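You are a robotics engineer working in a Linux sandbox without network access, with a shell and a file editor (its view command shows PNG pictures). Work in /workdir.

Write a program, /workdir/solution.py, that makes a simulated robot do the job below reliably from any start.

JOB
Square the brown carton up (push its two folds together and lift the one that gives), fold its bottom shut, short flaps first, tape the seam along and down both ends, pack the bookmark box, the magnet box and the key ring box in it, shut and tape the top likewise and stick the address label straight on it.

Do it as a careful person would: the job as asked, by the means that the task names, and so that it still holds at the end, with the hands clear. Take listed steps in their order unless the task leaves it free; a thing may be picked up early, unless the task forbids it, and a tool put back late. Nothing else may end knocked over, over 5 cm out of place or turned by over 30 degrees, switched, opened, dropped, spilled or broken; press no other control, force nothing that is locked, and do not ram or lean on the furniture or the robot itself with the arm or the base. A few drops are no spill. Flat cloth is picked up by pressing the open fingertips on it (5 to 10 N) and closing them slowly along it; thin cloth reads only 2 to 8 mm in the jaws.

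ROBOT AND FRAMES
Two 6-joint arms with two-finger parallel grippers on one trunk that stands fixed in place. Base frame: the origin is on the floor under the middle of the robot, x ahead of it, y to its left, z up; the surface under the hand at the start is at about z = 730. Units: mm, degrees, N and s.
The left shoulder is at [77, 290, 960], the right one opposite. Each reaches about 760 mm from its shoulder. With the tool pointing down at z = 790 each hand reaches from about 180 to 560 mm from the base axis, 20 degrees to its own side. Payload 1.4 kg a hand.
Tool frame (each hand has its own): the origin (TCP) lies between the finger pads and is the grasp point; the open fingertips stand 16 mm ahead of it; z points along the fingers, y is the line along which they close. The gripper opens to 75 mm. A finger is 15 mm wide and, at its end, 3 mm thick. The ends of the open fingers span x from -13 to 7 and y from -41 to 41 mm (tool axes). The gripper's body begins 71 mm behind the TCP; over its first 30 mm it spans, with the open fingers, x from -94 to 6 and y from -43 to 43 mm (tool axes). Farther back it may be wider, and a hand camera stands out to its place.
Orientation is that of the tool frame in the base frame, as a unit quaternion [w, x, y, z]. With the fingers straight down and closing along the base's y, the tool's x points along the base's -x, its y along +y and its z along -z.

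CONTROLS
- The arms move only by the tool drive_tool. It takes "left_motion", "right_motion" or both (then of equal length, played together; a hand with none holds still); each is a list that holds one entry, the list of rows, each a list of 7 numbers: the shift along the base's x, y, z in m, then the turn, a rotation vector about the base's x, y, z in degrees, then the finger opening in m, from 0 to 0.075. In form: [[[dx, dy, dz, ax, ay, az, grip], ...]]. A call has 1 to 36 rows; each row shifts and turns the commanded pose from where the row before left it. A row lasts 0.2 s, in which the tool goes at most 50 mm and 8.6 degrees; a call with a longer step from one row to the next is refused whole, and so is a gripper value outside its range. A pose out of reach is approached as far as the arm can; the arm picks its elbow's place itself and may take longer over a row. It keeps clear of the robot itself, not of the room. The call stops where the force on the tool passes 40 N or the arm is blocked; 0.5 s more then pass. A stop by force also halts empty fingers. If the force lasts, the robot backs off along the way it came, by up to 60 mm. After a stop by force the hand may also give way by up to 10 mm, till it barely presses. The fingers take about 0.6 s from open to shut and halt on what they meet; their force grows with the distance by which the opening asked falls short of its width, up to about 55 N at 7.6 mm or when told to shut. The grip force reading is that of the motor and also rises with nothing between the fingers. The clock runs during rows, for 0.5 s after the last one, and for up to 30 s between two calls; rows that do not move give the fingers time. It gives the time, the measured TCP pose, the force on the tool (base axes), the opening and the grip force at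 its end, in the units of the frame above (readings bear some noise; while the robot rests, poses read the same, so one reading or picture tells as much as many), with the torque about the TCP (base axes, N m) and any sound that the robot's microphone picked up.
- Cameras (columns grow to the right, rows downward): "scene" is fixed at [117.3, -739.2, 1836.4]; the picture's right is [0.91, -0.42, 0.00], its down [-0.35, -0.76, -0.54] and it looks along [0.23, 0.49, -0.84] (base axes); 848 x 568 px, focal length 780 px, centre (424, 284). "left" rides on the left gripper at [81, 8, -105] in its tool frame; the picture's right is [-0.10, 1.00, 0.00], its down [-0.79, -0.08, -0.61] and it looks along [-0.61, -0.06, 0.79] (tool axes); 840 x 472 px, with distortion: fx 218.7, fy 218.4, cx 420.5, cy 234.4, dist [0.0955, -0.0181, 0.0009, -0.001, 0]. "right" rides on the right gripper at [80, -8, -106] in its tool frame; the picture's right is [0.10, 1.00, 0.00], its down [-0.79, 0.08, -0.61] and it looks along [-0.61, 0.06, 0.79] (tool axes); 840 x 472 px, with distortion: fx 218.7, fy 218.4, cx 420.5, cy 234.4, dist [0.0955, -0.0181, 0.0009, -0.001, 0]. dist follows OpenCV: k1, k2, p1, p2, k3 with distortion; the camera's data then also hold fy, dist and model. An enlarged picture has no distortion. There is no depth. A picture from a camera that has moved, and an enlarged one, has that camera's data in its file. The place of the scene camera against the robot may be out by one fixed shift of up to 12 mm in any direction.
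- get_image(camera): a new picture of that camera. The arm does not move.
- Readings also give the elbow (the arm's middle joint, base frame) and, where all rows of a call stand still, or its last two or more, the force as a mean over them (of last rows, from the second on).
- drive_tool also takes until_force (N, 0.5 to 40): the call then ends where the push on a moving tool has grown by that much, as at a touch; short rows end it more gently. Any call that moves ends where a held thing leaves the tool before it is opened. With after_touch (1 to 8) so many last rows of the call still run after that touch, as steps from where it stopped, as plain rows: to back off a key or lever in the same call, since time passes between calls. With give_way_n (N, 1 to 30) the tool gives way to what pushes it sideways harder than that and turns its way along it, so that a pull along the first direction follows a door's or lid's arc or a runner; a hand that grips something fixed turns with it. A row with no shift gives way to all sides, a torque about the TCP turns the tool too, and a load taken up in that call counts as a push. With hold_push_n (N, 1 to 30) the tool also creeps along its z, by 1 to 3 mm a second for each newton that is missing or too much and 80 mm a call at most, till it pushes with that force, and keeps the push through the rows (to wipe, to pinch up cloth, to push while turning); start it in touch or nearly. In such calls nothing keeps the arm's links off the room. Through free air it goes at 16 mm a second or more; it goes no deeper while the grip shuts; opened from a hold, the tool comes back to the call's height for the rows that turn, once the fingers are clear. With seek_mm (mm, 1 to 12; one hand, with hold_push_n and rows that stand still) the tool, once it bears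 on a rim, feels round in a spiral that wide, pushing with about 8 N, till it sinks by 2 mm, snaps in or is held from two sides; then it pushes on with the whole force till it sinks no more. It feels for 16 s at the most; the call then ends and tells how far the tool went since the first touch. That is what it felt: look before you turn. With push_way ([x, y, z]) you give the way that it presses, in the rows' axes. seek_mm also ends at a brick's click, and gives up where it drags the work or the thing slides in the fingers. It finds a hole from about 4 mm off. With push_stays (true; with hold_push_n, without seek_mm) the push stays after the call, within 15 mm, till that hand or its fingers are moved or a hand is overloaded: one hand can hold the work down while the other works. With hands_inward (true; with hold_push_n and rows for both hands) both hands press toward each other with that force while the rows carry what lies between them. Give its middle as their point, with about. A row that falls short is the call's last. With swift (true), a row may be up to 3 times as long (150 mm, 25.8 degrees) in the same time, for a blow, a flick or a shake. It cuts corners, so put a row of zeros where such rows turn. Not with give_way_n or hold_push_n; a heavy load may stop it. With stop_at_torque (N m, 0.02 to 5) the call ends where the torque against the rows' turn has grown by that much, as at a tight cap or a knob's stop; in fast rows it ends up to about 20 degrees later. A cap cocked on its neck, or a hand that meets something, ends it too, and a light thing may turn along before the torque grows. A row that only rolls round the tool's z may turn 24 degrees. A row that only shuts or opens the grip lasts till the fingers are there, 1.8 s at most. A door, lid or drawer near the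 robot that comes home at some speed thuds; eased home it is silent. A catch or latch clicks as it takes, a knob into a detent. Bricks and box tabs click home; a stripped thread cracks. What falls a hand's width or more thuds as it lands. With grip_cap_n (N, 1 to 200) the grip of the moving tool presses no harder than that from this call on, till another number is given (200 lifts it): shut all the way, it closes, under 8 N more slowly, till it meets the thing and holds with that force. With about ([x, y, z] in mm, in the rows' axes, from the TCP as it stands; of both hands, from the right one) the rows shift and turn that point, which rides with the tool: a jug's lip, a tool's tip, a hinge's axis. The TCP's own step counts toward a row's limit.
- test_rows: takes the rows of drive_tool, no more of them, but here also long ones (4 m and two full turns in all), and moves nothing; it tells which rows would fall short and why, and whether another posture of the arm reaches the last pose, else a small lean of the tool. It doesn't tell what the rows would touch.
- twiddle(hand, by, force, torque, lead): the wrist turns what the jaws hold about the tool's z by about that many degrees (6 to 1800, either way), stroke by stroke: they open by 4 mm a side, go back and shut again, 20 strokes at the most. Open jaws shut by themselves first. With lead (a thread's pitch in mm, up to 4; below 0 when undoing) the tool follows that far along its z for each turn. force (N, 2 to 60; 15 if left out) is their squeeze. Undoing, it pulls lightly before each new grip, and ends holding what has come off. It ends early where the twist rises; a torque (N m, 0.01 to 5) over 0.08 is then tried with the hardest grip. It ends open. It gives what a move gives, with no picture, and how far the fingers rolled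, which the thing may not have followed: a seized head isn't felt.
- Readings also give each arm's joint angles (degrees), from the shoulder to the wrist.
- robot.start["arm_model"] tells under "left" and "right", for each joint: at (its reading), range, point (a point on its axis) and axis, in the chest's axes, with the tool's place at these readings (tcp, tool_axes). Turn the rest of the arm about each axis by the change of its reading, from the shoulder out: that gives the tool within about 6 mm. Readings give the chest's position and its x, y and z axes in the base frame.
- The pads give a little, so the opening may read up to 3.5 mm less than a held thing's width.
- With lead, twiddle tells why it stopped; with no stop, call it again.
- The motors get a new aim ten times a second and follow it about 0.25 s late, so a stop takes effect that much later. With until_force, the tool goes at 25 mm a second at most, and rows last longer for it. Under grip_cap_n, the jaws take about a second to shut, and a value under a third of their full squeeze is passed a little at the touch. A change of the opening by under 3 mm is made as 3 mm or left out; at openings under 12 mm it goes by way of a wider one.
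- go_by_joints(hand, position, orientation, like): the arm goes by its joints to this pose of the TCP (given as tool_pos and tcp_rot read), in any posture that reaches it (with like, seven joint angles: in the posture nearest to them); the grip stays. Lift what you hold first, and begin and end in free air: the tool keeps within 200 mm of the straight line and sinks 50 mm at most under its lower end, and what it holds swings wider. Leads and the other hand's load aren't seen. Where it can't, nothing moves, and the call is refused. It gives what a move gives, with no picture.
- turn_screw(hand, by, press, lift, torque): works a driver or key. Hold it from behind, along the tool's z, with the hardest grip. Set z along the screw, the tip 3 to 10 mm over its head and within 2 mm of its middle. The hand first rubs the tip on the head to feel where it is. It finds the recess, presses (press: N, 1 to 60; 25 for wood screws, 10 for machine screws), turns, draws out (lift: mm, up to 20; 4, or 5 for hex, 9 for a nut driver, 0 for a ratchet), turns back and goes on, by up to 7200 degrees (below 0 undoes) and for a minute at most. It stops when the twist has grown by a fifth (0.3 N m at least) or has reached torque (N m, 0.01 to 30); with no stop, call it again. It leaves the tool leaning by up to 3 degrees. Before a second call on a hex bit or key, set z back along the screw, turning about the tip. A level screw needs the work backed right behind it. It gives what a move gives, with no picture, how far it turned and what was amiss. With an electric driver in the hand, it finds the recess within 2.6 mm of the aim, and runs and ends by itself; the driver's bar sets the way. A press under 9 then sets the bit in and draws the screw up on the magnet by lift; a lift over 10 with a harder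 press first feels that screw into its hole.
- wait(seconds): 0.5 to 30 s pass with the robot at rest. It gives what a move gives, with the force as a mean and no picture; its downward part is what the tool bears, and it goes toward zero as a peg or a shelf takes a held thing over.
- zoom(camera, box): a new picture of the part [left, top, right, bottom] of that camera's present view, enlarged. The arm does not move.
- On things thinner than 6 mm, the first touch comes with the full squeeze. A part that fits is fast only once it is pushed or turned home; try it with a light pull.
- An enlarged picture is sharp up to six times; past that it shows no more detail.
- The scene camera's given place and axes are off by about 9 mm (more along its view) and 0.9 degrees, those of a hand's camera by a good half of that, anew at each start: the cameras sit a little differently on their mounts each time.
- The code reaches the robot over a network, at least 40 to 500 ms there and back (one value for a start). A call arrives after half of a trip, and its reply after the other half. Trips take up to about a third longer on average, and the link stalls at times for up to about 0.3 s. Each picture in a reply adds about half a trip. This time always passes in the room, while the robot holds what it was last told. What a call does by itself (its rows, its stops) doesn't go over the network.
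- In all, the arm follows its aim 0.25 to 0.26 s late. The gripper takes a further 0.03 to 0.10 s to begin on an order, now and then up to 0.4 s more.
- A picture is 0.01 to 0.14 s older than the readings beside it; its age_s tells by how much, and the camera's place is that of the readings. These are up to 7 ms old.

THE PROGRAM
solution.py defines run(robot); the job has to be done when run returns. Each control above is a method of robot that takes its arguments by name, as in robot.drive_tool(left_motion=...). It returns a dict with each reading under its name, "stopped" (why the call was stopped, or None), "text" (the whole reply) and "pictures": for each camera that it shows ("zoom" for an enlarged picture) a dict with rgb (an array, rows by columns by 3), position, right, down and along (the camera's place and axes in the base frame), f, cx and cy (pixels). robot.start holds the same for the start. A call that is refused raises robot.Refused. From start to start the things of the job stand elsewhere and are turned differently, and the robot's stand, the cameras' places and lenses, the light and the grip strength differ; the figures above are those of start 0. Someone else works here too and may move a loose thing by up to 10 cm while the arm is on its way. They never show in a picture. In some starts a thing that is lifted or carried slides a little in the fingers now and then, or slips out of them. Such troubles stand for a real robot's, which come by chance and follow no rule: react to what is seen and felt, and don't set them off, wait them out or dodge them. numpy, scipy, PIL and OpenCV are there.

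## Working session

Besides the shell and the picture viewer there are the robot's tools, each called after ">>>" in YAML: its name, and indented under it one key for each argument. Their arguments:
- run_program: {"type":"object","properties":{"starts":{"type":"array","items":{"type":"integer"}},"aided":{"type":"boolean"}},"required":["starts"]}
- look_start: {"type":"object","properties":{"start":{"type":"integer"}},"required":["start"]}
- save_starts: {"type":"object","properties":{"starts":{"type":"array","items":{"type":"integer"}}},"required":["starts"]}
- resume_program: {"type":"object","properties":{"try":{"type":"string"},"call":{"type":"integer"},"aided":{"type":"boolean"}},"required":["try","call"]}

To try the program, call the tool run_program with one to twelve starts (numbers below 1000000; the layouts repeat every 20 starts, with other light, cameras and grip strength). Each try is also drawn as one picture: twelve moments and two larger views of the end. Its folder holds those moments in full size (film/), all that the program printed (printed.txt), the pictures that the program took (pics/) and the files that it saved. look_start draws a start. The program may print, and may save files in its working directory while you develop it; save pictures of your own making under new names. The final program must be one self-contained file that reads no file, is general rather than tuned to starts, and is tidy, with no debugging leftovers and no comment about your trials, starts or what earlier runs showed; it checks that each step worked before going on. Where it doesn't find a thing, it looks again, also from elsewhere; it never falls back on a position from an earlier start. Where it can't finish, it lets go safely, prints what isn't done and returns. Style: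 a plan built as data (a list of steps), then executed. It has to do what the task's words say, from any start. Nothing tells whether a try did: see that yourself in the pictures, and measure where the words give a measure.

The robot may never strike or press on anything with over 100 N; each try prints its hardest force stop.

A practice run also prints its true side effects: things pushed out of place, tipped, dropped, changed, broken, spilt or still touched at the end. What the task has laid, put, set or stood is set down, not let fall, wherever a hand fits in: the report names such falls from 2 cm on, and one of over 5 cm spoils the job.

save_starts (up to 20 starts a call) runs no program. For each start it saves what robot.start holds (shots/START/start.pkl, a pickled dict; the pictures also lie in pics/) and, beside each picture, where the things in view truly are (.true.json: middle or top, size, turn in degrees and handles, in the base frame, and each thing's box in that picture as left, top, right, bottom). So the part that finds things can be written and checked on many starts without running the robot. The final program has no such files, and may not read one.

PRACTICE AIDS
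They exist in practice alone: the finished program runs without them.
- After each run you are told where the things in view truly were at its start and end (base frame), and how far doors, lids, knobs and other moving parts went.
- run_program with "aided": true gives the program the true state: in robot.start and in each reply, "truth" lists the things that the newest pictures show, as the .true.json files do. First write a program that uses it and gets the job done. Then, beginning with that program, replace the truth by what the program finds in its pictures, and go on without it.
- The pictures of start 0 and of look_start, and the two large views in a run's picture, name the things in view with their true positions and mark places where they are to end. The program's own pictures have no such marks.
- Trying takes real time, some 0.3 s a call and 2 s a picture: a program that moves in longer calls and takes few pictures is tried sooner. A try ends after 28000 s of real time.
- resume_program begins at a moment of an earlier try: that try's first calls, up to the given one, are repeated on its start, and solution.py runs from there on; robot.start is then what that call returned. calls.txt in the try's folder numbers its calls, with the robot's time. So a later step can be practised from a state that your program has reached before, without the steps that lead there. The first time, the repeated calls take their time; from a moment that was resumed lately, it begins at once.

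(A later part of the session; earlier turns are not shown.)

```bash
cd /workdir; cat fin/c_sight.py fin/d_things.py
```

```text
# ---------------------------------------------------------------- the hand cameras

SLOPE_SCALE = 8192  # slopes of colour are kept as whole numbers


def edge_strength(slope_x, slope_y, cos, sin):
    """From 0 to 1: how clearly the colour changes in one direction, and in that alone."""
    across = np.linalg.norm(slope_x * cos + slope_y * sin, axis=-1)
    along = np.linalg.norm(slope_y * cos - slope_x * sin, axis=-1)
    change = np.maximum(across - along, 0)
    return change / (change + 0.025 * SLOPE_SCALE)


class View:
    """A hand camera's picture, with the arms as they stood."""

    def __init__(self, rig, hand):
        picture = rig.robot.get_image(camera=hand)["pictures"][hand]
        self.hand, self.rgb = hand, picture["rgb"]
        self.focal, self.middle = vec(picture["f"], picture["fy"]), vec(picture["cx"], picture["cy"])
        self.distortion = vec(*picture["dist"])
        self.stance = {h: (rig[h].loaded_joints(), rig[h].gap()) for h in HANDS}
        self.place(rig)

    def place(self, rig):
        """Works out where the camera was, and how far each of its rays gets before it meets an arm."""
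        self.centre, self.rotation = rig[self.hand].model.camera(self.stance[self.hand][0])
        bulk = np.vstack([balls(h, rig[h].model.links(q + rig[h].model.error(q)), gap) for h, (q, gap) in self.stance.items()])
        local, radius = (bulk[:, :3] - self.centre) @ self.rotation, bulk[:, 3]
        distance = np.linalg.norm(local, axis=1)
        keep = (distance > 2.6 * radius) & (distance > 60)
        local, radius, distance = local[keep], radius[keep] + 4, distance[keep]
        height, width = self.rgb.shape[:2]
        grid = np.stack(np.meshgrid(np.arange(2, width, 4), np.arange(2, height, 4)), -1)
        hit = self.rays(grid).astype("f4") @ unit(local).T.astype("f4") > np.sqrt(1 - (radius / distance) ** 2)
        order = np.argsort(distance)
        self.free_range = np.where(hit.any(-1), distance[order][hit[..., order].argmax(-1)], np.inf)

    def colours(self):
        """Logarithms of brightness, of red over green and of green over blue."""
        red, green, blue = cv2.split(np.log(self.rgb.astype("f4") + 8))
        return cv2.merge([cv2.GaussianBlur(layer, (0, 0), blur)
                          for layer, blur in (((red + green + blue) / 3, 0.9), (red - green, 1.4), (green - blue, 1.4))])

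    @cached_property
    def slopes(self):
        layers = self.colours() * np.float32((1, 2.5, 1.5))
        return [cv2.Sobel(layers, -1, *order, scale=SLOPE_SCALE / 8).astype("i2") for order in ((1, 0), (0, 1))]

    @cached_property
    def edge_maps(self):
        """At half size, for each of eight directions: how much of an edge lies near each pixel."""
        spread = cv2.getStructuringElement(cv2.MORPH_ELLIPSE, (7, 7))
        slopes = [slope.astype("f4") for slope in self.slopes]
        maps = (cv2.dilate(edge_strength(*slopes, *cos_sin(22.5 * k)), spread) for k in range(8))
        return np.array([cv2.GaussianBlur(image, (0, 0), 2)[::2, ::2].astype("f2") for image in maps])

    def rays(self, pixels):
        """Directions in the camera's own frame."""
        lens = np.array([[self.focal[0], 0, self.middle[0]], [0, self.focal[1], self.middle[1]], [0, 0, 1]])
        flat = cv2.undistortPointsIter(pixels.reshape(-1, 1, 2).astype("f4"), lens, self.distortion, None, None,
                                       (cv2.TERM_CRITERIA_COUNT, 20, 0)).reshape(pixels.shape)
        return unit(np.concatenate([flat, np.ones(pixels.shape[:-1] + (1,))], -1))

    def pixels(self, points):
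        local = (points - self.centre) @ self.rotation
        depth = np.maximum(local[..., 2], 1e-3)
        x, y = local[..., 0] / depth, local[..., 1] / depth
        k1, k2, p1, p2, _ = self.distortion
        r2 = np.minimum(x * x + y * y, 4.5)
        gain = 1 + k1 * r2 + k2 * r2 * r2
        bent = (x * gain + 2 * p1 * x * y + p2 * (r2 + 2 * x * x), y * gain + p1 * (r2 + 2 * y * y) + 2 * p2 * x * y)
        return np.stack(bent, -1) * self.focal + self.middle

    def shows(self, points, pixels=None):
        """Which points are in the picture, with no arm before them."""
        pixels = self.pixels(points) if pixels is None else pixels
        size = self.rgb.shape[1::-1]
        inside = ((pixels > 4) & (pixels < np.subtract(size, 5))).all(-1)
        cell = np.where(inside[..., None], pixels / 4, 0).astype(int)
        return inside & (self.free_range[cell[..., 1], cell[..., 0]] > np.linalg.norm(points - self.centre, axis=-1))

    def sample(self, image, points):
        """An image of this view at a grid of points, and where that is valid."""
        pixels = self.pixels(points).astype("f4")
        values = cv2.remap(image, pixels[..., 0], pixels[..., 1], cv2.INTER_CUBIC, borderMode=cv2.BORDER_REPLICATE)
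        return values, self.shows(points, pixels)


Sheet = namedtuple("Sheet", "origin across down size")
Sheet.__doc__ = "A plane seen as an image: the place of its first pixel, a pixel's two steps, width and height."


def sheet_points(sheet, pixels=None):
    if pixels is None:
        pixels = np.stack(np.meshgrid(*(np.arange(n, dtype="f4") for n in sheet.size)), -1)
    return sheet.origin + pixels[..., :1] * sheet.across + pixels[..., 1:] * sheet.down


def from_above(z, step=1.0, far=850, near=120, left=420, right=-760):
    return Sheet(vec(far, left, z), vec(0, -step, 0), vec(-step, 0, 0),
                 (int((left - right) / step), int((far - near) / step)))


# ---------------------------------------------------------------- calibration

LEAFLET_NORMAL = ry(30)[:, 0]
CALIBRATION_SHEETS = (from_above(TABLE_Z), Sheet(vec(640, 250, TABLE_Z) + 380 * ry(30)[:, 2], vec(0, -1, 0),
                                                 -ry(30)[:, 2], (900, 440)))
# Spreads of: joint offsets, the camera's shift and turn on its mount, the links' flex, the shoulder's shift and tilt.
MODEL_SPREAD = vec(0.5, 0.7, 0.7, 2.5, 2.5, 2.5, 7, 4, 7, 0.5, 0.5, 0.5, 0.01, 0.03, 0.03, 0.2, 0.2, 0.15, 8, 5, 4, 0.4, 0.4)
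POSE_SPREAD = vec(0.5, 0.5, 0.5, 0.1, 0.1, 0.1)
LEAFLET_SPREAD = vec(0.5, 0.05, 300)
Marks = namedtuple("Marks", "places looks rays")
Matches = namedtuple("Matches", "first second on_leaflet first_ray second_ray")


def landmarks(view, sheet):
    """Features of a view, described as they look on a plane, so that all views of it agree."""
    points = sheet_points(sheet)
    grey, valid = view.sample(cv2.cvtColor(view.rgb, cv2.COLOR_RGB2GRAY), points)
    normal = np.cross(sheet.across, sheet.down)
    valid &= abs(np.dot(sheet.origin - view.centre, normal)) > 0.3 * np.linalg.norm(points - view.centre, axis=-1)
    light = np.log(grey.astype("f4") + 8)
    image = np.clip(128 + 130 * (light - cv2.GaussianBlur(light, (0, 0), 25)), 0, 255).astype("u1")
    sift = cv2.SIFT_create(contrastThreshold=0.02)
    found = {k.pt: k for k in sift.detect(image, cv2.erode(valid.astype("u1"), np.ones((9, 9)))) if 2.4 < k.size < 24}
    found = sorted(found.values(), key=lambda k: -k.response)[:900]
    if len(found) < 8:
        return None
    found, looks = sift.compute(image, [cv2.KeyPoint(*k.pt, k.size, 0, k.response, k.octave) for k in found])
    places = np.array([k.pt for k in found]) - 0.25
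    rays = unit((sheet_points(sheet, places) - view.centre) @ view.rotation)
    return Marks(places, np.sqrt(looks / (looks.sum(1, keepdims=True) + 1e-6)), rays)


def pair_up(a, b, coplanar):
    likeness = a.looks @ b.looks.T
    i, j = np.arange(len(likeness)), likeness.argmax(1)
    closest, mutual = likeness[i, j], likeness.argmax(0)[j] == i
    likeness[i, j] = 0
    good = mutual & (1 - closest < 0.72 * (1 - likeness.max(1))) & (np.linalg.norm(a.places - b.places[j], axis=1) < 160)
    i, j = i[good], j[good]
    if coplanar and len(i) >= 12:
        good = cv2.findHomography(a.places[i], b.places[j], cv2.RANSAC, 2.0)[1].ravel() > 0
        i, j = i[good], j[good]
    return (i, j) if len(i) >= (12 if coplanar else 8) else (i[:0], j[:0])


def match_views(views):
    found = []
    for on_leaflet, sheet in enumerate(CALIBRATION_SHEETS):
        marks = [(k, m) for k, m in enumerate(landmarks(view, sheet) for view in views) if m is not None]
        for (first, a), (second, b) in itertools.combinations(marks, 2):
            i, j = pair_up(a, b, on_leaflet)
            found.append((*(np.full(len(i), value) for value in (first, second, on_leaflet)), a.rays[i], b.rays[j]))
    if sum(len(entry[0]) for entry in found) < 500:
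        raise Trouble("the cameras see too little to calibrate the arms")
    return Matches(*map(np.concatenate, zip(*found)))


def leaflet_plane(values):
    normal = unit(LEAFLET_NORMAL + (0, values[0], values[1]))
    return normal, np.dot(normal, vec(640 + values[2], -200, TABLE_Z))


def mismatch(matches, first, second, leaflet):
    """For each match: how far its rays miss each other, and the leaflet's plane (pixels)."""
    a = np.einsum("nij,nj->ni", first[1][matches.first], matches.first_ray)
    b = np.einsum("nij,nj->ni", second[1][matches.second], matches.second_ray)
    start, end = first[0][matches.first], second[0][matches.second]
    across_a, across_b = np.cross(end - start, a), np.cross(end - start, b)
    apart = (across_a * b).sum(1) / np.sqrt(((across_a ** 2).sum(1) + (across_b ** 2).sum(1)) / 2 + 1e-9)
    normal, offset = leaflet_plane(leaflet)
    spot = start + a * ((offset - start @ normal) / np.maximum(a @ normal, 0.05))[:, None]
    off_plane = ((unit(spot - end) - b) * unit(np.cross(across_b, b) + 1e-9)).sum(1) * matches.on_leaflet
    return 218 * np.stack([apart, off_plane], 1)


def adjusted(model, change):
    return replace(model, offsets=model.offsets + change[:6], mount_at=model.mount_at + change[6:9],
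                   mount_axes=model.mount_axes @ spin(change[9:12]), flex=model.flex + change[12:18],
                   shift=model.shift + change[18:21], tilt=spin((*change[21:], 0)) @ model.tilt)


def nudged(cameras, change):
    change = np.broadcast_to(change, (len(cameras[0]), 6))
    return cameras[0] + change[:, :3], Rotation.from_rotvec(np.radians(change[:, 3:])).as_matrix() @ cameras[1]


def calibrate(rig, views):
    """Fits both arms' models so that all views agree. Gives points on the leaflet's face."""
    matches, count = match_views(views), len(views)
    nominal = {hand: rig[hand].model for hand in HANDS}
    weights = 1 / np.concatenate([MODEL_SPREAD, MODEL_SPREAD, np.tile(POSE_SPREAD, count), LEAFLET_SPREAD]) ** 2
    values, own = np.zeros(len(weights)), 2 * len(MODEL_SPREAD)
    columns = np.column_stack([matches.first[:, None] * 6 + range(6), matches.second[:, None] * 6 + range(6),
                               np.tile(6 * count + np.arange(3), (len(matches.first), 1))])
    columns = np.repeat(columns, 2, 0).ravel()
    rows = np.repeat(np.arange(2 * len(matches.first)), 15)

    def cameras_for(changes):
        models = {hand: adjusted(nominal[hand], change) for hand, change in zip(HANDS, changes.reshape(2, -1))}
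        return tuple(map(np.array, zip(*(models[v.hand].camera(v.stance[v.hand][0]) for v in views))))

    for round_, scale in enumerate((30, 20, 14, 10, 10, 6, 6, 4, 3, 2, 2, 1.5, 1.5, 1, 1, 0.7, 0.7, 0.5, 0.5, 0.5)):
        plain, leaflet = cameras_for(values[:own]), values[-3:]
        if round_ % 4 == 0:
            effects = [np.column_stack([at - plain[0], turn_of(facing @ plain[1].transpose(0, 2, 1))]).ravel() / 0.01
                       for at, facing in (cameras_for(values[:own] + step) for step in 0.01 * np.eye(own))]
            link = np.hstack([np.vstack([np.array(effects).T, np.zeros((3, own))]), np.eye(6 * count + 3)])
        cameras = nudged(plain, values[own:-3].reshape(-1, 6))
        miss, steps = mismatch(matches, cameras, cameras, leaflet), 1e-4 * np.eye(6)
        slopes = [mismatch(matches, nudged(cameras, step), cameras, leaflet) for step in steps]
        slopes += [mismatch(matches, cameras, nudged(cameras, step), leaflet) for step in steps]
        slopes += [mismatch(matches, cameras, cameras, leaflet + step) for step in steps[:3, :3]]
        trust = 1 / (1 + (miss[:, 0] / scale) ** 2)
        trust = np.column_stack([trust, trust * (round_ > 2) / (1 + (miss[:, 1] / scale / (5 if round_ < 8 else 1)) ** 2)])
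        trust /= max(0.7, scale / 3)
        slopes = (np.stack(slopes, -1) - miss[..., None]) / 1e-4 * trust[..., None]
        slopes = sparse.csr_matrix((slopes.ravel(), (rows, columns)), shape=(miss.size, len(link)))
        normal = link.T @ (slopes.T @ slopes).toarray() @ link + np.diag(weights)
        values -= np.linalg.solve(normal, link.T @ (slopes.T @ (miss * trust).ravel()) + weights * values)
    agreeing = (np.abs(miss) < 1).all(1)
    between_arms = np.array([view.hand == LEFT for view in views])
    between_arms = between_arms[matches.first] != between_arms[matches.second]
    if agreeing.mean() < 0.5 or (agreeing & between_arms).sum() < 100:
        raise Trouble("the cameras' views don't agree")
    for hand, change in zip(HANDS, values[:own].reshape(2, -1)):
        rig[hand].model = adjusted(nominal[hand], change)
        rig[hand].aim = rig[hand].here()
    for view in views:
        view.place(rig)
    chosen = agreeing & (matches.on_leaflet > 0)
    start = cameras[0][matches.first[chosen]]
    rays = np.einsum("nij,nj->ni", cameras[1][matches.first[chosen]], matches.first_ray[chosen])
    normal, offset = leaflet_plane(values[-3:])
    return start + rays * ((offset - start @ normal) / (rays @ normal))[:, None]


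def level(rig, table, views, shift):
    """Shifts and tilts the frame in which the arms are reckoned, so that the table lies level at its height."""
    tilt = spin(np.degrees(np.cross(table.rotation[:, 2], UP)))
    corner = at_height(table.centre + shift, TABLE_Z)
    for hand in HANDS:
        model = rig[hand].model
        shoulder = corner + tilt @ (SHOULDER[hand] + model.shift - table.centre)
        rig[hand].model = replace(model, shift=shoulder - SHOULDER[hand], tilt=tilt @ model.tilt)
        rig[hand].aim = rig[hand].here()
    for view in views:
        view.place(rig)
    return replace(table, centre=corner, rotation=rz(table.yaw))


# ---------------------------------------------------------------- the things

def loop(*corners):
    return list(zip(corners, corners[1:] + corners[:1]))


def rectangle(x, y, half_x, half_y, z):
    return loop(*(vec(x + i * half_x, y + j * half_y, z) for i, j in ((1, 1), (1, -1), (-1, -1), (-1, 1))))


def circle(x, y, radius, z, parts=16):
    return loop(*(vec(x, y, z) + radius * rz(360 * k / parts)[:, 0] for k in range(parts)))


def cuboid(x, y, half_x, half_y, low, high):
    foot, top = rectangle(x, y, half_x, half_y, low), rectangle(x, y, half_x, half_y, high)
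    return top + foot + [(a[0], b[0]) for a, b in zip(foot, top)]


@dataclass(frozen=True)
class Thing:
    """Something with a pose, edges to be seen and blocks to be kept clear of."""
    centre: np.ndarray
    rotation: np.ndarray
    spacing, weight, balance = 12, 0.0, (0, 0, 0)

    @property
    def yaw(self):
        return wrap(heading(self.rotation[:, 1]) - 90)

    def at(self, x, y, z):
        return self.centre + self.rotation @ (x, y, z)

    def placed(self, spot, yaw):
        return replace(self, centre=at_height(spot, self.centre[2]), rotation=rz(yaw - self.yaw) @ self.rotation)

    def seen_from(self, aim):
        """The thing in the frame of a tool."""
        return replace(self, centre=(self.centre - aim.tcp) @ aim.rotation, rotation=aim.rotation.T @ self.rotation)

    def carried(self, aim):
        """A thing given in the frame of a tool, in the base frame."""
        return replace(self, centre=aim.tcp + aim.rotation @ self.centre, rotation=aim.rotation @ self.rotation)

    def aim_for(self, target, grip=0.0):
        """For a thing given in the frame of a tool: the aim that brings it to the target's pose."""
        rotation = target.rotation @ self.rotation.T
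        return Aim(target.centre - rotation @ self.centre, rotation, grip)

    @cached_property
    def outline(self):
        """Points along all of its edges."""
        points = [np.linspace(a, b, 2 + int(norm(b - a) / 30)) for a, b in self.edges()]
        return np.vstack(points) @ self.rotation.T + self.centre

    @cached_property
    def bulk(self):
        return np.column_stack([self.outline, np.full(len(self.outline), 3)])

    def varied(self, name, amount):
            return replace(self, centre=self.centre + amount * np.eye(3)["xyz".index(name)])
        if name == "yaw":
            return replace(self, rotation=rz(amount) @ self.rotation)
        return replace(self, rotation=self.rotation @ {"roll": rx, "pitch": ry, "turn": rz}[name](amount))

    def parts(self):
        return []

    def blocks(self):
        return [Block(self.at(*part.centre), self.rotation @ part.rotation, part.half) for part in self.parts()]

    def screens(self):
        """The blocks that hide what lies behind them."""
        return self.blocks()

    def edges(self):
        return []

    def sharp(self):
        """Which of the edges can be seen as such."""
        return np.ones(len(self.edges()), bool)


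@dataclass(frozen=True)
class Unknown(Thing):
    """The space in which anything may stand before the robot has looked."""

    def parts(self):
        return [spanning((100, -900, 600), (1000, 330, 815)), spanning((-400, 330, 600), (1000, 1200, 880)),
                block(vec(490, -220, TABLE_Z) + ry(30) @ (60, 0, 150), ry(30), (60, 330, 160))]


@dataclass(frozen=True)
class Table(Thing):
    """Its origin is the near left corner of its top, beside which a higher desk ends. What is farther off gets a wide berth."""
    spacing = 30
    width = 1010

    def parts(self):
        return [spanning((0, -self.width, -40), (900, 0, 0)), spanning((-500, 10, -100), (200, 700, 30)),
                spanning((-500, 230, -100), (900, 900, 130)),
                spanning((-300, -self.width - 600, -100), (900, -self.width - 90, 130))]

    def screens(self):
        return []

    def edges(self):
        return [(vec(0, 0, 0), vec(520, 0, 0)), (vec(0, 0, 0), vec(0, -self.width, 0))]

    def desk(self):
        return self.blocks()[1]

    def level(self, point):
        """The height of the top under a point."""
        x, y, _ = (point - self.centre) @ self.rotation
        return TABLE_Z + 30 * (x < 200 and y > 10)

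    def overhang(self, points):
        """How far the outermost of the points lies beyond the near edge or a side edge."""
        local = (np.asarray(points) - self.centre) @ self.rotation
        return max(-local[:, 0].min(), local[:, 1].max(), -self.width - local[:, 1].min())


@dataclass(frozen=True)
class Plate(Thing):
    """The front of the plate on which the arms stand."""
    spacing = 20

    def edges(self):
        return [(vec(PLATE_FRONT, -380, z), vec(PLATE_FRONT, 380, z)) for z in PLATE_Z]


@dataclass(frozen=True)
class Leaflet(Thing):
    """Its origin is the middle of its lower edge."""
    spacing = 25

    def parts(self):
        return [block(ry(30) @ (5, 0, 153), ry(30), (5, 212, 155)), block(ry(30) @ (50, 0, 60), ry(30), (50, 212, 62)),
                spanning((0, -210, -20), (195, 210, 1)), spanning((60, -210, 0), (195, 210, 90))]

    def edges(self):
        return [(ry(30) @ (0, *a), ry(30) @ (0, *b)) for a, b in loop((210, 3), (210, 303), (-210, 303), (-210, 3))]


@dataclass(frozen=True)
class Label(Thing):
    def edges(self):
        return rectangle(0, 0, *LABEL_HALF, 0)


@dataclass(frozen=True)
class Feeder(Label):
    """The label feeder. Its origin is the middle of the label, which sticks out toward -x."""

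    def parts(self):
        return [spanning((-30, -60, -75), (84, 60, -3)), spanning((-57, -38, -3), (-30, 38, 0))]


@dataclass(frozen=True)
class Box(Thing):
    size: tuple = ()
    weight = 0.7

    @property
    def floor(self):
        return self.centre[2] - self.size[2] / 2

    def laid(self, table, spot, yaw):
        return Box(at_height(spot, table.level(spot) + self.size[2] / 2), rz(yaw), self.size)

    def parts(self):
        return [block((0, 0, 0), np.eye(3), vec(*self.size) / 2)]

    def edges(self):
        length, width, height = vec(*self.size) / 2
        return cuboid(0, 0, length, width, -height, height)


@dataclass(frozen=True)
class Gun(Thing):
    """The tape gun as it lies on its side, with x toward its nose."""
    spacing, weight, balance = 9, 4.6, (20, -10, 0)

    @cached_property
    def bulk(self):
        return np.column_stack([GUN_BALLS[:, :3] @ self.rotation.T + self.centre, GUN_BALLS[:, 3]])

    def parts(self):
        roll = [block(GUN_HUB, rz(turn), (52, 22, 29)) for turn in (0, 45, 90, 135)]
        return roll + [block((-88.5, -17, 0), np.eye(3), (64.5, 11, 19)), block((118, -36, 0), rz(-35), (44, 16, 29))]

    def screens(self):
        return self.blocks()[4:5]

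    def edges(self):
        return (circle(*GUN_HUB[:2], 37, 25) + circle(*GUN_HUB[:2], 53, 24)
                + cuboid(-88.5, -17, 64, 10, -17, 17) + circle(*GUN_ROLLER[:2], 11.5, 25, 6))


LABEL_HALF = (57, 38)
GUN_HUB, GUN_ROLLER = vec(41, 9.5, 0), vec(142, -51, 0)
GUN_BALLS = np.array([[*(GUN_HUB + 27 * rz(turn)[:, 0] + z * UP), 28] for turn in range(0, 360, 60) for z in (-6, 6)]
                     + [[x, y, z, 15] for x, y in ((142, -51), (125, -32), (105, -20)) for z in (-15, 15)]
                     + [[x, -17, 0, 18] for x in range(-135, -10, 25)])

FLAP = 80
FLAT_SHEAR = 3.0
SIDES = ("far", "left", "near", "right")


@dataclass(frozen=True)
class Carton(Thing):
    """The carton. Its z points to the end that is worked on, its y to the left along the seam.

    shear is the angle between its walls (90 when square). flaps holds how far the four flaps at
    that end are folded in, under the same for all those at the other end, and taped whether
    the seam at that end is.
    """
    shear: float = 90.0
    flaps: tuple = (0.0, 0.0, 0.0, 0.0)
    under: float = 0.0
    taped: bool = False
    spacing = 16

    @property
    def upright(self):
        return bool(self.rotation[2, 2] > 0.5)

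    def flap(self, side):
        return self.flaps[SIDES.index(side)]

    def folded(self, **angles):
        return replace(self, flaps=tuple(angles.get(side, angle) for side, angle in zip(SIDES, self.flaps)))

    def sprung(self):
        """The same carton with nothing holding its flaps down."""
        far, near = (angle * (0.57 if angle > 60 else 1) for angle in (self.flap("far"), self.flap("near")))
        shorts = {side: min(self.flap(side), 68 if far < 25 else 89) for side in HANDS}
        return replace(self.folded(far=far, near=near, **shorts), taped=False)

    def varied(self, name, amount):
        if name in SIDES:
            return self if self.taped else self.folded(**{name: self.flap(name) + amount})
        if name == "shear":
            return replace(self, shear=self.shear + amount) if self.upright else self.sheared(self.shear + amount)
        return super().varied(name, amount).resting() if name == "pitch" else super().varied(name, amount)

    def resting(self):
        """The same carton, set down on the table."""
        lowest = (np.reshape(self.edges(), (-1, 3)) @ self.rotation[2]).min()
        return replace(self, centre=at_height(self.centre, TABLE_Z - lowest + 1.7 * (self.under > 45 or not self.upright)))

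    def left_fold(self):
        """Of the lying carton: the middle of the fold on its left that lies on the table."""
        return at_height(self.at(0, 110 + 80 * cos_sin(self.shear)[0], 0), TABLE_Z)

    def sheared(self, shear):
        """The lying carton at another shear, with its lower wall where it is."""
        other = replace(self, shear=shear).resting()
        return replace(other, centre=other.centre + self.left_fold() - other.left_fold())

    def turned_about(self):
        """The same carton, seen with its left and right exchanged."""
        return replace(self, rotation=self.rotation @ rz(180), flaps=self.flaps[2:] + self.flaps[:2])

    def wall(self, side):
        """A wall's middle, its outward normal, the way along it, its half length and half height."""
        c, s = cos_sin(self.shear)
        sign = 1 if side in ("far", "left") else -1
        if side in ("far", "near"):
            return sign * vec(80 * s + 1.7, -80 * c, 0), sign * vec(1, 0, 0), sign * vec(0, 1, 0), 110 + 1.7 * s, 51
        along = vec(-80 * s - 1.7, 80 * c, 0)
        return sign * vec(0, 110 + 1.7 * s, 0), sign * vec(c, s, 0), sign * unit(along), norm(along), 47

    def flap_frame(self, side, angle=None, end=1):
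        """The middle of a flap's hinge, and axes: out of the flap, along the hinge, up the flap."""
        middle, out, along, _, height = self.wall(side)
        c, s = cos_sin((self.flap(side) if end > 0 else self.under) if angle is None else angle)
        up = c * end * UP - s * out
        return middle + end * height * UP, np.column_stack([np.cross(along, up), along, up])

    def on_flap(self, side, angle, reach, along=0.0, lift=0.0):
        """A point of a flap folded by that angle: from its hinge, to its left, and off its outer face."""
        hinge, frame = self.flap_frame(side, angle)
        return self.at(*(hinge + frame @ (lift, along, reach)))

    def parts(self):
        parts = []
        for side in SIDES:
            middle, _, along, half, height = self.wall(side)
            parts.append(block(middle, np.column_stack([np.cross(along, UP), along, UP]), (1.7, half, height)))
            for end in (1, -1):
                hinge, frame = self.flap_frame(side, end=end)
                parts.append(block(hinge + frame[:, 2] * FLAP / 2, frame, (1.7, half - 3.5, FLAP / 2)))
        return parts

    def edges(self):
        edges = []
        for side in SIDES:
            middle, _, along, half, _ = self.wall(side)
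            edges.append((middle + half * along - 47 * UP, middle + half * along + 47 * UP))
            for end in (1, -1):
                hinge, frame = self.flap_frame(side, end=end)
                edges += loop(*(hinge + frame @ (0, k * (half - 3.5), reach)
                                for k, reach in ((1, 0), (-1, 0), (-1, FLAP), (1, FLAP))))
        return edges

    def sharp(self):
        sharp = []
        for side, angle in zip(SIDES, self.flaps):
            sharp.append(self.shear > 25 or side in ("left", "right"))
            for bend, taped in ((angle, self.taped), (self.under, self.under > 45)):
                sharp += [bend > 25, True, not taped and (bend < 88 or side in ("far", "near")), True]
        return np.array(sharp)
```

```bash
cd /workdir; cat fin/e_find.py fin/f_job.py
```

```text
# ---------------------------------------------------------------- finding things in views

Fit = namedtuple("Fit", "thing match seen")
Fit.__doc__ = "A fitted thing, the share of its visible edges that the views bear out, and their length (mm)."


def edge_samples(thing, spacing=None):
    """For points along the thing's sharp edges: which edge each lies on, and how far along it."""
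    edges = np.array(thing.edges())
    counts = np.maximum(1, np.round(np.linalg.norm(edges[:, 1] - edges[:, 0], axis=1) / (spacing or thing.spacing)))
    counts = counts.astype(int) * thing.sharp()
    return np.repeat(np.arange(len(edges)), counts), np.concatenate([(np.arange(n) + 0.5) / max(n, 1) for n in counts])


def edge_points(thing, samples):
    edges = np.array(thing.edges())[samples[0]] @ thing.rotation.T + thing.centre
    return edges[:, 0] + (edges[:, 1] - edges[:, 0]) * samples[1][:, None], unit(edges[:, 1] - edges[:, 0])


def hidden(eye, points, blocks):
    """Which points lie behind one of the blocks."""
    if not blocks:
        return np.zeros(len(points), bool)
    solids = stacked(blocks)
    start = (eye - solids.centre)[:, None] @ solids.rotation
    way = unit(points - eye) @ solids.rotation + 1e-9
    half = np.maximum(solids.half - 1.5, 0.1)[:, None]
    a, b = (-half - start) / way, (half - start) / way
    entry, leave = np.minimum(a, b).max(-1), np.maximum(a, b).min(-1)
    return ((entry < leave) & (entry > 0) & (entry < np.linalg.norm(points - eye, axis=1) - 2.5)).any(0)


def in_picture(view, points, tangents):
    """Pixels of edge points, the edges' normals there, and pixels per mm along them."""
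    pixels = view.pixels(points)
    along = view.pixels(points + tangents) - pixels + 1e-9
    return pixels, unit(along)[:, ::-1] * (1, -1), np.linalg.norm(along, axis=1)


def rough_fits(thing, views, others, spans, keep=4):
    """Tries all poses and shapes within the spans, coarsely. Gives the best few that differ."""
    def steps(name, step):
        return step * np.arange(-(spans.get(name, 0) // step), spans.get(name, 0) // step + 1)

    size = np.linalg.norm(np.reshape(thing.edges(), (-1, 3)), axis=1).max()
    shifts = np.array([(x, y, 0) for x in steps("x", 7) for y in steps("y", 7)], "f4")
    names = [name for name in spans if name not in ("x", "y")]
    results = []
    for amounts in itertools.product(*(steps(name, min(6, 600 / size) if name == "yaw" else 6) for name in names)):
        shape = thing
        for name, amount in zip(names, amounts):
            shape = shape.varied(name, amount)
        points, tangents = edge_points(shape, edge_samples(shape, 1.6 * shape.spacing))
        screens, score = shape.screens(), np.zeros(len(shifts))
        for view in views:
            plain = ~hidden(view.centre, points, screens + (others if len(shifts) < 200 else []))
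            normals = in_picture(view, points[plain], tangents[plain])[1]
            directions = np.round(np.degrees(np.arctan2(normals[:, 1], normals[:, 0])) / 22.5).astype(int) % 8
            moved = points[plain].astype("f4") + shifts[:, None]
            pixels = view.pixels(moved)
            shown = view.shows(moved, pixels)
            cell = np.where(shown[..., None], pixels / 2 + 0.5, 0).astype(int)
            score += ((view.edge_maps[directions, cell[..., 1], cell[..., 0]].astype("f4") - 0.4) * shown).sum(1)
        results += [(score[i], replace(shape, centre=shape.centre + shifts[i])) for i in np.argsort(-score)[:12]]
    chosen, samples = [], edge_samples(thing, 4 * thing.spacing)
    for _, shape in sorted(results, key=lambda result: -result[0]):
        points = edge_points(shape, samples)[0]
        if all(np.linalg.norm(points - other, axis=1).max() > 17 for _, other in chosen):
            chosen.append((shape, points))
            if len(chosen) == keep:
                break
    return [shape for shape, _ in chosen]


def edge_offsets(view, pixels, normals, reach):
    """How far along its normal the best edge lies from each pixel, and how strong that is."""
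    offsets = np.arange(-reach - 0.5, reach + 0.51, 0.5)
    grid = (pixels[:, None] + offsets[:, None] * normals[:, None]).astype("f4")
    sideways_ = (1.5 * normals[:, None, ::-1] * (1, -1)).astype("f4")
    slopes = (sum(cv2.remap(image, grid + k * sideways_, None, cv2.INTER_LINEAR) / 3 for k in (-1, 0, 1))
              for image in view.slopes)
    strength = edge_strength(*slopes, normals[:, None, :1], normals[:, None, 1:])
    peaks = (strength[:, 1:-1] >= strength[:, :-2]) & (strength[:, 1:-1] >= strength[:, 2:])
    strength = strength[:, 1:-1] * peaks
    pick = (strength * np.exp(-(offsets[1:-1] / reach) ** 2 / 2)).argmax(1)
    return offsets[1:-1][pick], strength[np.arange(len(pick)), pick]


def refine(thing, views, others, names, reaches=(7, 6, 5, 4, 3, 3, 2.5, 2, 2)):
    """Draws the thing's edges onto those in the views, by varying the named values."""
    match = seen = 0
    for reach in reaches:
        samples = edge_samples(thing)
        points, tangents = edge_points(thing, samples)
        moved = [edge_points(thing.varied(name, 0.1), samples)[0] for name in names]
        screens, rows, found = thing.screens() + others, [], []
        for view in views:
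            pixels, normals, scale = in_picture(view, points, tangents)
            use = view.shows(points, pixels) & (scale > 0.15) & ~hidden(view.centre, points, screens)
            if use.any():
                slopes = [((view.pixels(p[use]) - pixels[use]) * normals[use]).sum(1) / 0.1 for p in moved]
                rows.append(np.reshape(slopes, (len(names), use.sum())).T)
                found.append(edge_offsets(view, pixels[use], normals[use], reach))
        if not rows:
            return Fit(thing, 0, 0)
        rows, (offset, strength) = np.vstack(rows), np.hstack(found)
        change = np.zeros(len(names))
        for _ in range(4):
            weight = strength ** 2 / (1 + ((offset - rows @ change) / (0.4 * reach)) ** 2)
            change = np.linalg.solve(rows.T @ (rows * weight[:, None]) + 0.05 * np.eye(len(names)), rows.T @ (weight * offset))
        for name, amount in zip(names, change):
            thing = thing.varied(name, amount)
        match, seen = float(np.mean(np.minimum(strength / 0.45, 1) ** 2)), len(offset) * thing.spacing
    return Fit(thing, match, seen)


def worth(fit):
    return (fit.match - 0.3) * fit.seen


def locate(thing, views, others, spans, free=()):
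    """The best fit of a thing within the spans; the values named in free are only refined."""
    names = list(dict.fromkeys([*spans, *free]))
    fits = [refine(rough, views, others, names) for rough in rough_fits(thing, views, others, spans)]
    return max(fits, key=worth)


def colours_from_above(views, sheet):
    """Each view's colours on a level sheet, and where it looks down on that steeply enough."""
    points = sheet_points(sheet)
    for view in views:
        colours, valid = view.sample(view.colours(), points)
        valid &= unit(view.centre - points)[..., 2] > 0.5
        valid &= ~hidden(view.centre, points.reshape(-1, 3), ROBOT_BODY).reshape(valid.shape)
        yield view, colours, valid


def table_tints(views):
    """For each camera: how it renders the colour of the table."""
    sheet, tints = from_above(TABLE_Z, 10, 520, 310, 150, -650), {}
    for hand in HANDS:
        colours = np.vstack([c[valid] for view, c, valid in colours_from_above(views, sheet) if view.hand == hand])
        tints[hand] = np.median(colours[colours[:, 0] > np.median(colours[:, 0])], 0)
    return tints


def coloured(hue):
    """A test for one colour, given as its difference from the table's."""
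    def likeness(colours):
        return np.clip(2 - 2.5 * np.linalg.norm(colours[..., 1:] - hue, axis=-1) / norm(hue), 0, 1)
    return likeness


def white_on_dark(colours):
    return np.clip(colours[..., 0] + 0.6, -0.7, 0.7) * coloured(vec(-0.14, -0.26))(colours)


def spot(views, tints, z, likeness, shapes, yaws, near=None, step=3):
    """Where shapes (outline and weight, the later ones on top) best cover a colour, seen from above."""
    sheet = from_above(z, step, left=560)
    total = count = 0
    for view, colours, valid in colours_from_above(views, sheet):
        total, count = total + likeness(colours - tints[view.hand]) * valid, count + valid
    image, points = (total / np.maximum(count, 1)).astype("f4"), sheet_points(sheet)
    allowed = True if near is None else np.linalg.norm(points[..., :2] - near[:2], axis=-1) < 170
    radius = int(max(np.linalg.norm(np.array(outline)[:, 0, :2], axis=1).max() for outline, _ in shapes) / step) + 2

    def answer(yaw):
        kernel = np.zeros((2 * radius + 1,) * 2, "f4")
        for outline, weight in shapes:
            corners = radius - (np.array(outline)[:, 0] @ rz(yaw).T)[:, 1::-1] / step
            cv2.fillPoly(kernel, [np.round(corners * 8).astype("i4")], weight, shift=3)
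        cover = cv2.filter2D(image, -1, kernel / kernel[kernel > 0].sum(), borderType=cv2.BORDER_CONSTANT) * allowed
        return float(cover.max()), points.reshape(-1, 3)[cover.argmax()], yaw

    return max(map(answer, yaws), key=lambda result: result[0])


BOXES = {"bookmark box": ((160, 42, 24), vec(-0.34, -0.05)),
         "magnet box": ((110, 55, 32), vec(-0.06, 0.17)),
         "key ring box": ((85, 52, 28), vec(0.18, -0.37))}
TEAL = vec(-0.8, -0.25)
NEARBY = {"x": 7, "y": 7, "yaw": 6}


def find_box(name, views, tints, others, near=None, floor=TABLE_Z):
    size, hue = BOXES[name]
    shapes = [(rectangle(0, 0, size[0] / 2 + 12, size[1] / 2 + 12, 0), -0.5), (rectangle(0, 0, size[0] / 2, size[1] / 2, 0), 1)]
    cover, place, yaw = spot(views, tints, floor + 0.7 * size[2], coloured(hue), shapes, range(-90, 90, 15), near)
    box = Box(at_height(place, floor + size[2] / 2), rz(yaw), size)
    return locate(box, views, others, {"x": 21, "y": 21, "yaw": 90}) if cover > 0.2 else Fit(box, 0, 0)


def find_gun(views, tints, others, near=None):
    shapes = [(circle(*GUN_HUB[:2], 50, 0), -1), (circle(*GUN_HUB[:2], 36, 0), 1), (rectangle(-88, -17, 64, 13, 0), 1)]
    cover, place, yaw = spot(views, tints, TABLE_Z + 50, coloured(TEAL), shapes, range(-180, 180, 5), near)
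    gun = Gun(at_height(place, TABLE_Z + 29), rz(yaw))
    return locate(gun, views, others, {"x": 14, "y": 14, "yaw": 12}) if cover > 0.2 else Fit(gun, 0, 0)


def find_feeder(views, tints, others, near=None):
    shapes = [(rectangle(25, 0, 59, 60, 0), -1.5), (rectangle(0, 0, *LABEL_HALF, 0), 1)]
    cover, place, yaw = spot(views, tints, TABLE_Z + 75, white_on_dark, shapes, range(-80, 81, 5), near)
    feeder = Feeder(place, rz(yaw))
    return locate(feeder, views, others, NEARBY) if cover > 0.2 else Fit(feeder, 0, 0)


def find_leaflet(views, face):
    """Fits the leaflet's outline, starting from points on its face."""
    middle = np.median(face, 0)
    normal = np.linalg.svd(face - face.mean(0), full_matrices=False)[2][2]
    rotation = rz(wrap(heading(normal), 0, 180))
    foot = middle - rotation @ ry(30)[:, 2] * (middle[2] - TABLE_Z) / cos_sin(30)[0]
    options = [Leaflet(foot + rotation @ (0, shift, 0), rotation) for shift in range(-140, 141, 8)]
    fits = [refine(leaflet, views, ROBOT_BODY, (), (4,)) for leaflet in options]
    return refine(max(fits, key=lambda fit: fit.match).thing, views, ROBOT_BODY, ("x", "y", "yaw"))


def find_table(views, others):
    rough = locate(Table(vec(220, 250, TABLE_Z), np.eye(3)), views[::2], others, {"x": 130, "y": 110})
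    return refine(rough.thing, views, others, ("x", "y", "z", "yaw", "roll", "pitch"))


def likely_shapes(carton):
    """What may have become of the carton when it was left to itself."""
    if not carton.upright:
        return [carton] if carton.under > 45 else [carton.sheared(shear) for shear in (FLAT_SHEAR, 14, 30, 46, 62, 80)]
    loose = carton.sprung()
    shapes = [carton] + [loose] * (loose.flaps != carton.flaps)
    if carton.under < 45 and carton.flap("far") < 25:
        shapes += [replace(loose, shear=shear).placed(carton.centre, carton.yaw + (carton.shear - shear) / 2)
                   for shear in (52, 64, 76, 88, 102) if abs(shear - carton.shear) > 6]
    return shapes


def find_carton(guesses, views, others):
    """Looks widely round the guesses, whatever the carton's shear and flaps may have become."""
    fits = [locate(shape, views, others, {"x": 112, "y": 112, "yaw": 30}, ["shear"]) for guess in guesses for shape in likely_shapes(guess)]
    carton = max(fits, key=worth).thing
    if carton.upright and not carton.taped:
        for side in HANDS if carton.flap("far") < 25 else ():
            carton = locate(carton.folded(**{side: 36}), views, others, {side: 42}).thing
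        for side in ("far", "near"):
            carton = locate(carton, views, others, {side: 24}).thing
        fits.append(locate(carton, views, others, {**NEARBY, "shear": 12}, SIDES))
    return max(fits, key=worth)


def find_flat_carton(views, others):
    carton = Carton(vec(400, -240, 0), ry(-90), FLAT_SHEAR).resting()
    return locate(carton, views, others, {"x": 170, "y": 190, "yaw": 50})


# ---------------------------------------------------------------- the job's state, and looking at it

CARTON, GUN, FEEDER = "carton", "tape gun", "label feeder"
PARK = {hand: Aim(vec(200, 500 * SIDE[hand], 1040), leaning(50 * SIDE[hand], 20), 75.0) for hand in HANDS}
CLEAR_SIGHT = ry(-9)[:, 2]  # in the tool frame: the middle of what the camera sees past the fingers
GOOD_MATCH = 0.62
Load = namedtuple("Load", "name origin gap")
Load.__doc__ = "What a hand carries: its name, how it lay before, and how far it keeps the fingers apart."


def nearest_first(*offsets):
    """All combinations of the offsets, those from the start of each list first."""
    ranks = sorted(itertools.product(*(range(len(values)) for values in offsets)), key=norm)
    return [tuple(values[k] for values, k in zip(offsets, rank)) for rank in ranks]


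def both_ways(step, count):
    return [0] + [sign * step * k for k in range(1, count + 1) for sign in (1, -1)]


def displacement(a, b):
    return float(np.linalg.norm(a.outline - replace(a, centre=b.centre, rotation=b.rotation).outline, axis=1).max())


def choose(options, score, what, enough=25, least=2):
    option, margin = best(options, score, enough)
    if margin < least:
        raise Trouble(f"there is no room to {what}")
    return option


class Job:
    """What is known of the room, and the means to look at it."""

    def __init__(self, robot):
        self.rig = Rig(robot)
        self.things = self.rig.things
        self.things.update(unknown=Unknown(vec(0, 0, 0), np.eye(3)), table=Table(vec(100, 330, TABLE_Z), np.eye(3)))
        self.tints = self.gun_home = None
        self.last_seen = None  # the carton, as opposed to where it is taken to be
        self.loads, self.lost = {}, set()
        self.holding = False  # whether the left hand keeps the long flaps down
        self.sealed = False  # whether one whole strip of tape lies over them

    @property
    def carton(self):
        return self.things[CARTON]

    @carton.setter
    def carton(self, carton):
        self.things[CARTON] = carton

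    @contextmanager
    def supposing(self, name, thing):
        """For planning: the room with one thing elsewhere."""
        actual, self.things[name] = self.things[name], thing
        try:
            yield
        finally:
            self.things[name] = actual

    def space(self, thing, *without, overhang=15):
        """How far a thing would be from all others, and from hanging too far over the table's edge."""
        foot = thing.outline[thing.outline[:, 2] < thing.outline[:, 2].min() + 12]
        return min(gaps(thing.outline, self.rig.solids("table", *without)).min(),
                   overhang + 20 - self.things["table"].overhang(foot))

    def park(self, *hands):
        away = {hand: PARK[hand] for hand in hands if norm(self.rig[hand].aim.tcp - PARK[hand].tcp) > 20}
        self.rig.travel(away)

    def take(self, hand, name, aim, gap):
        """Notes that the hand has shut on a thing, which lies in it as if the hand were at the aim."""
        self.loads[hand] = Load(name, self.things.pop(name), gap)
        self.rig[hand].cargo = self.loads[hand].origin.seen_from(aim)

    def leave(self, hand, place):
        """Notes that the hand's load now lies at that place."""
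        self.things[self.loads.pop(hand).name], self.rig[hand].cargo = place, None

    def sight_load(self, hand, cameras, turns=("roll", "pitch", "turn")):
        """Measures how the load lies in the hand."""
        arm, name = self.rig[hand], self.loads[hand].name
        views, here = [View(self.rig, camera) for camera in cameras], arm.here()
        fit = refine(arm.cargo.carried(here), views, self.screens(name), ("x", "y", "z", *turns))
        if fit.match < GOOD_MATCH:
            raise Trouble(f"the {name} can't be made out in the hand")
        arm.cargo = fit.thing.seen_from(here)

    def view_from(self, hand, eye, target):
        """Takes the camera to about the eye, with the target in plain sight."""
        arm, solids, other = self.rig[hand], self.rig.solids(), self.rig[OTHER[hand]].bulk()

        def aims():
            for *shift, roll in nearest_first((0, -50, 50, -100, -160), both_ways(65, 2), (0, -50, 50, 100), both_ways(30, 3)):
                rotation = axes(target - eye - shift, SHOULDER[hand] - eye - 150 * UP) @ rz(roll) @ ry(9)
                yield Aim(eye + shift - rotation @ arm.model.mount_at, rotation, 75.0 if arm.cargo is None else 0.0)

        def score(aim, floor):
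            q, margin = arm.solve(aim)
            return 3 * margin if 3 * margin <= max(floor, 0) else min(3 * margin, self.rig.clearance(hand, q, 75, solids, other))

        self.rig.travel({hand: choose(aims(), score, f"look with the {hand} hand", least=8)})
        return View(self.rig, hand)

    def screens(self, name):
        """What may hide a thing from the cameras."""
        held = [self.rig[hand].cargo.carried(self.rig[hand].here()) for hand, load in self.loads.items() if load.name != name]
        standing = [thing for other, thing in self.things.items() if other not in (name, "unknown", "table")]
        return ROBOT_BODY + [part for thing in standing + held for part in thing.blocks()]

    def search(self, name, views):
        """Looks for a thing in all that the views show, or widely round its last place."""
        others, last = self.screens(name), self.things.get(name)
        if name == CARTON:
            if last is None:
                return find_flat_carton(views, others)
            return find_carton([last] + [self.last_seen] * (self.last_seen.upright != last.upright), views, others)
        near = None if last is None else last.centre
        if name in BOXES:
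            floors = [TABLE_Z] if last is None else [TABLE_Z, TABLE_Z + 30][:1 + int(self.things["table"].overhang([near]) > -100)]
            return max((find_box(name, views, self.tints, others, near, floor) for floor in floors), key=worth)
        return (find_gun if name == GUN else find_feeder)(views, self.tints, others, near)

    def accept(self, name, fit, doubt=0.0):
        """Notes a fit if it is good, and tells whether it was."""
        good = fit.match > GOOD_MATCH + doubt and fit.seen > 250
        if good:
            thing = fit.thing
            if name in BOXES and name in self.things:
                thing = thing.placed(thing.centre, wrap(thing.yaw, self.things[name].yaw, 180))
            self.things[name] = thing
            self.last_seen = thing if name == CARTON else self.last_seen
        return good

    def busy(self, hand):
        return hand in self.loads or self.rig[hand].cargo is not None or any(self.rig[hand].aim.push)

    def find(self, name, hand, free=(), spans=None, afresh=False):
        """Goes and looks at a thing, from more and more places until it is found."""
        views = []
        if not self.busy(OTHER[hand]):
            self.park(OTHER[hand])
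        for turn, out, height, doubt in ((0, 170, 300, 0.14), (-50, 200, 280, 0.08), (50, 200, 280, 0.04), (0, 60, 350, 0)):
            target = self.things[name].centre
            away = rz(turn) @ unit(at_height(SHOULDER[hand] - target, 0))
            views.append(self.view_from(hand, target + out * away + height * UP, target))
            close = not afresh and locate(self.things[name], views, self.screens(name), {**NEARBY, **(spans or {})}, free)
            if (close and self.accept(name, close, doubt)) or self.accept(name, self.search(name, views), doubt):
                return
        raise Trouble(f"the {name} can't be found")

    def glance(self, name, hands, free=(), spans=None):
        """Looks at a thing from where the hands are. Tells whether it was seen near its last place."""
        views = [View(self.rig, hand) for hand in hands]
        return self.accept(name, locate(self.things[name], views, self.screens(name), {**NEARBY, **(spans or {})}, free), 0.02)

    def approach(self, name, goals, free=(), leeway=18):
        """Brings the hands up to a thing and makes sure that it still lies there."""
        goals = {hand: goals[hand] for hand in HANDS if hand in goals}
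        before = self.things[name]
        try:
            self.rig.travel(goals)
        except Blocked:
            self.park(*goals)
            self.rig.travel(goals)
        if not self.glance(name, goals, free):
            self.find(name, next(iter(goals)), free)
            if displacement(before, self.things[name]) < leeway:
                self.rig.travel(goals)
        if displacement(before, self.things[name]) >= leeway:
            raise Moved(f"the {name} has moved")


CALIBRATION_JOINTS = {
    LEFT: ((43, 43, 50, 55, 123, 38), (29, 35, 70, 34, 52, -52), (19, 31, 102, -16, 20, -9),
           (50, 19, 155, -75, 110, 84), (39, 35, 62, 70, 82, -76), (-57, 13, 134, 72, 27, 3),
           (20, 39, 60, 75, 67, 58), (94, 1, 152, -72, 158, -85), (15, -73, 146, 35, 65, 62)),
    RIGHT: ((36, 42, 71, 76, 156, 94), (-35, 14, 153, -53, 30, 42), (-21, 35, 83, 66, 47, 43),
            (36, 39, 75, 78, 122, -21), (-18, 7, 115, 14, 38, -100), (32, 4, 155, -73, 121, 33),
            (57, 6, 151, -42, 158, -110), (37, 48, 45, 58, 111, 38), (32, -54, 165, -9, 123, 44))}
# Eyes and targets: a first round over the table, and a second for what that missed.
SURVEYS = ({LEFT: (((290, 230, 1090), (340, 170, 730)), ((420, 120, 1100), (580, 80, 760)), ((300, 60, 1090), (330, -30, 730))),
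            RIGHT: (((300, -200, 1100), (360, -170, 730)), ((420, -300, 1100), (560, -250, 740)),
                    ((380, -500, 1090), (520, -560, 750)), ((260, -480, 1090), (300, -570, 730)))},
           {LEFT: (((260, 60, 1060), (220, 90, 730)), ((400, 280, 1080), (560, 120, 760)), ((380, -20, 1100), (480, -60, 730))),
            RIGHT: (((260, -330, 1080), (260, -280, 730)), ((380, -120, 1100), (500, -40, 730)), ((330, -640, 1060), (440, -620, 750)))})


def look_round(job, sights, hand):
    views = [job.view_from(hand, vec(*eye), vec(*target)) for eye, target in sights[hand]]
    job.park(hand)
    return views


def survey(job):
    """Calibrates the arms on the table and the leaflet, and finds all things of the job."""
    rig, views, overview = job.rig, [], []
    job.park(*HANDS)
    for hand in HANDS:
        for joints in CALIBRATION_JOINTS[hand]:
            rig.travel({hand: Aim(*forward(hand, vec(*joints)), 75.0)})
            views.append(View(rig, hand))
        overview += look_round(job, SURVEYS[0], hand)
    views += overview
    leaflet = find_leaflet(views[::2], calibrate(rig, views))
    if leaflet.match < GOOD_MATCH:
        raise Trouble("the leaflet can't be made out")
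    job.things["leaflet"], job.tints = leaflet.thing, table_tints(views)
    missing = [FEEDER, *BOXES, GUN, CARTON]
    for sights in (*SURVEYS[1:], None):
        missing = [name for name in missing if not job.accept(name, job.search(name, overview))]
        if missing and sights is None:
            raise Trouble(f"the {' and the '.join(missing)} can't be found")
        if missing:
            overview += [view for hand in HANDS for view in look_round(job, sights, hand)]
    table = find_table(views, job.screens("table"))
    if table.match < GOOD_MATCH:
        raise Trouble("the table's edges can't be made out")
    plate = locate(Plate(vec(0, 0, 0), np.eye(3)), views, [], {"x": 21}, ["z"])
    shift = vec(-plate.thing.centre[0] * (plate.match > GOOD_MATCH), 0, 0)
    job.things["table"] = level(rig, table.thing, views, shift)
    for name in ("leaflet", FEEDER, *BOXES, GUN, CARTON):
        thing = job.things[name].varied("x", shift[0])
        job.things[name] = refine(thing, views, job.screens(name), ("x", "y", "yaw"), (4, 3, 2, 2)).thing
    del job.things["unknown"]
```

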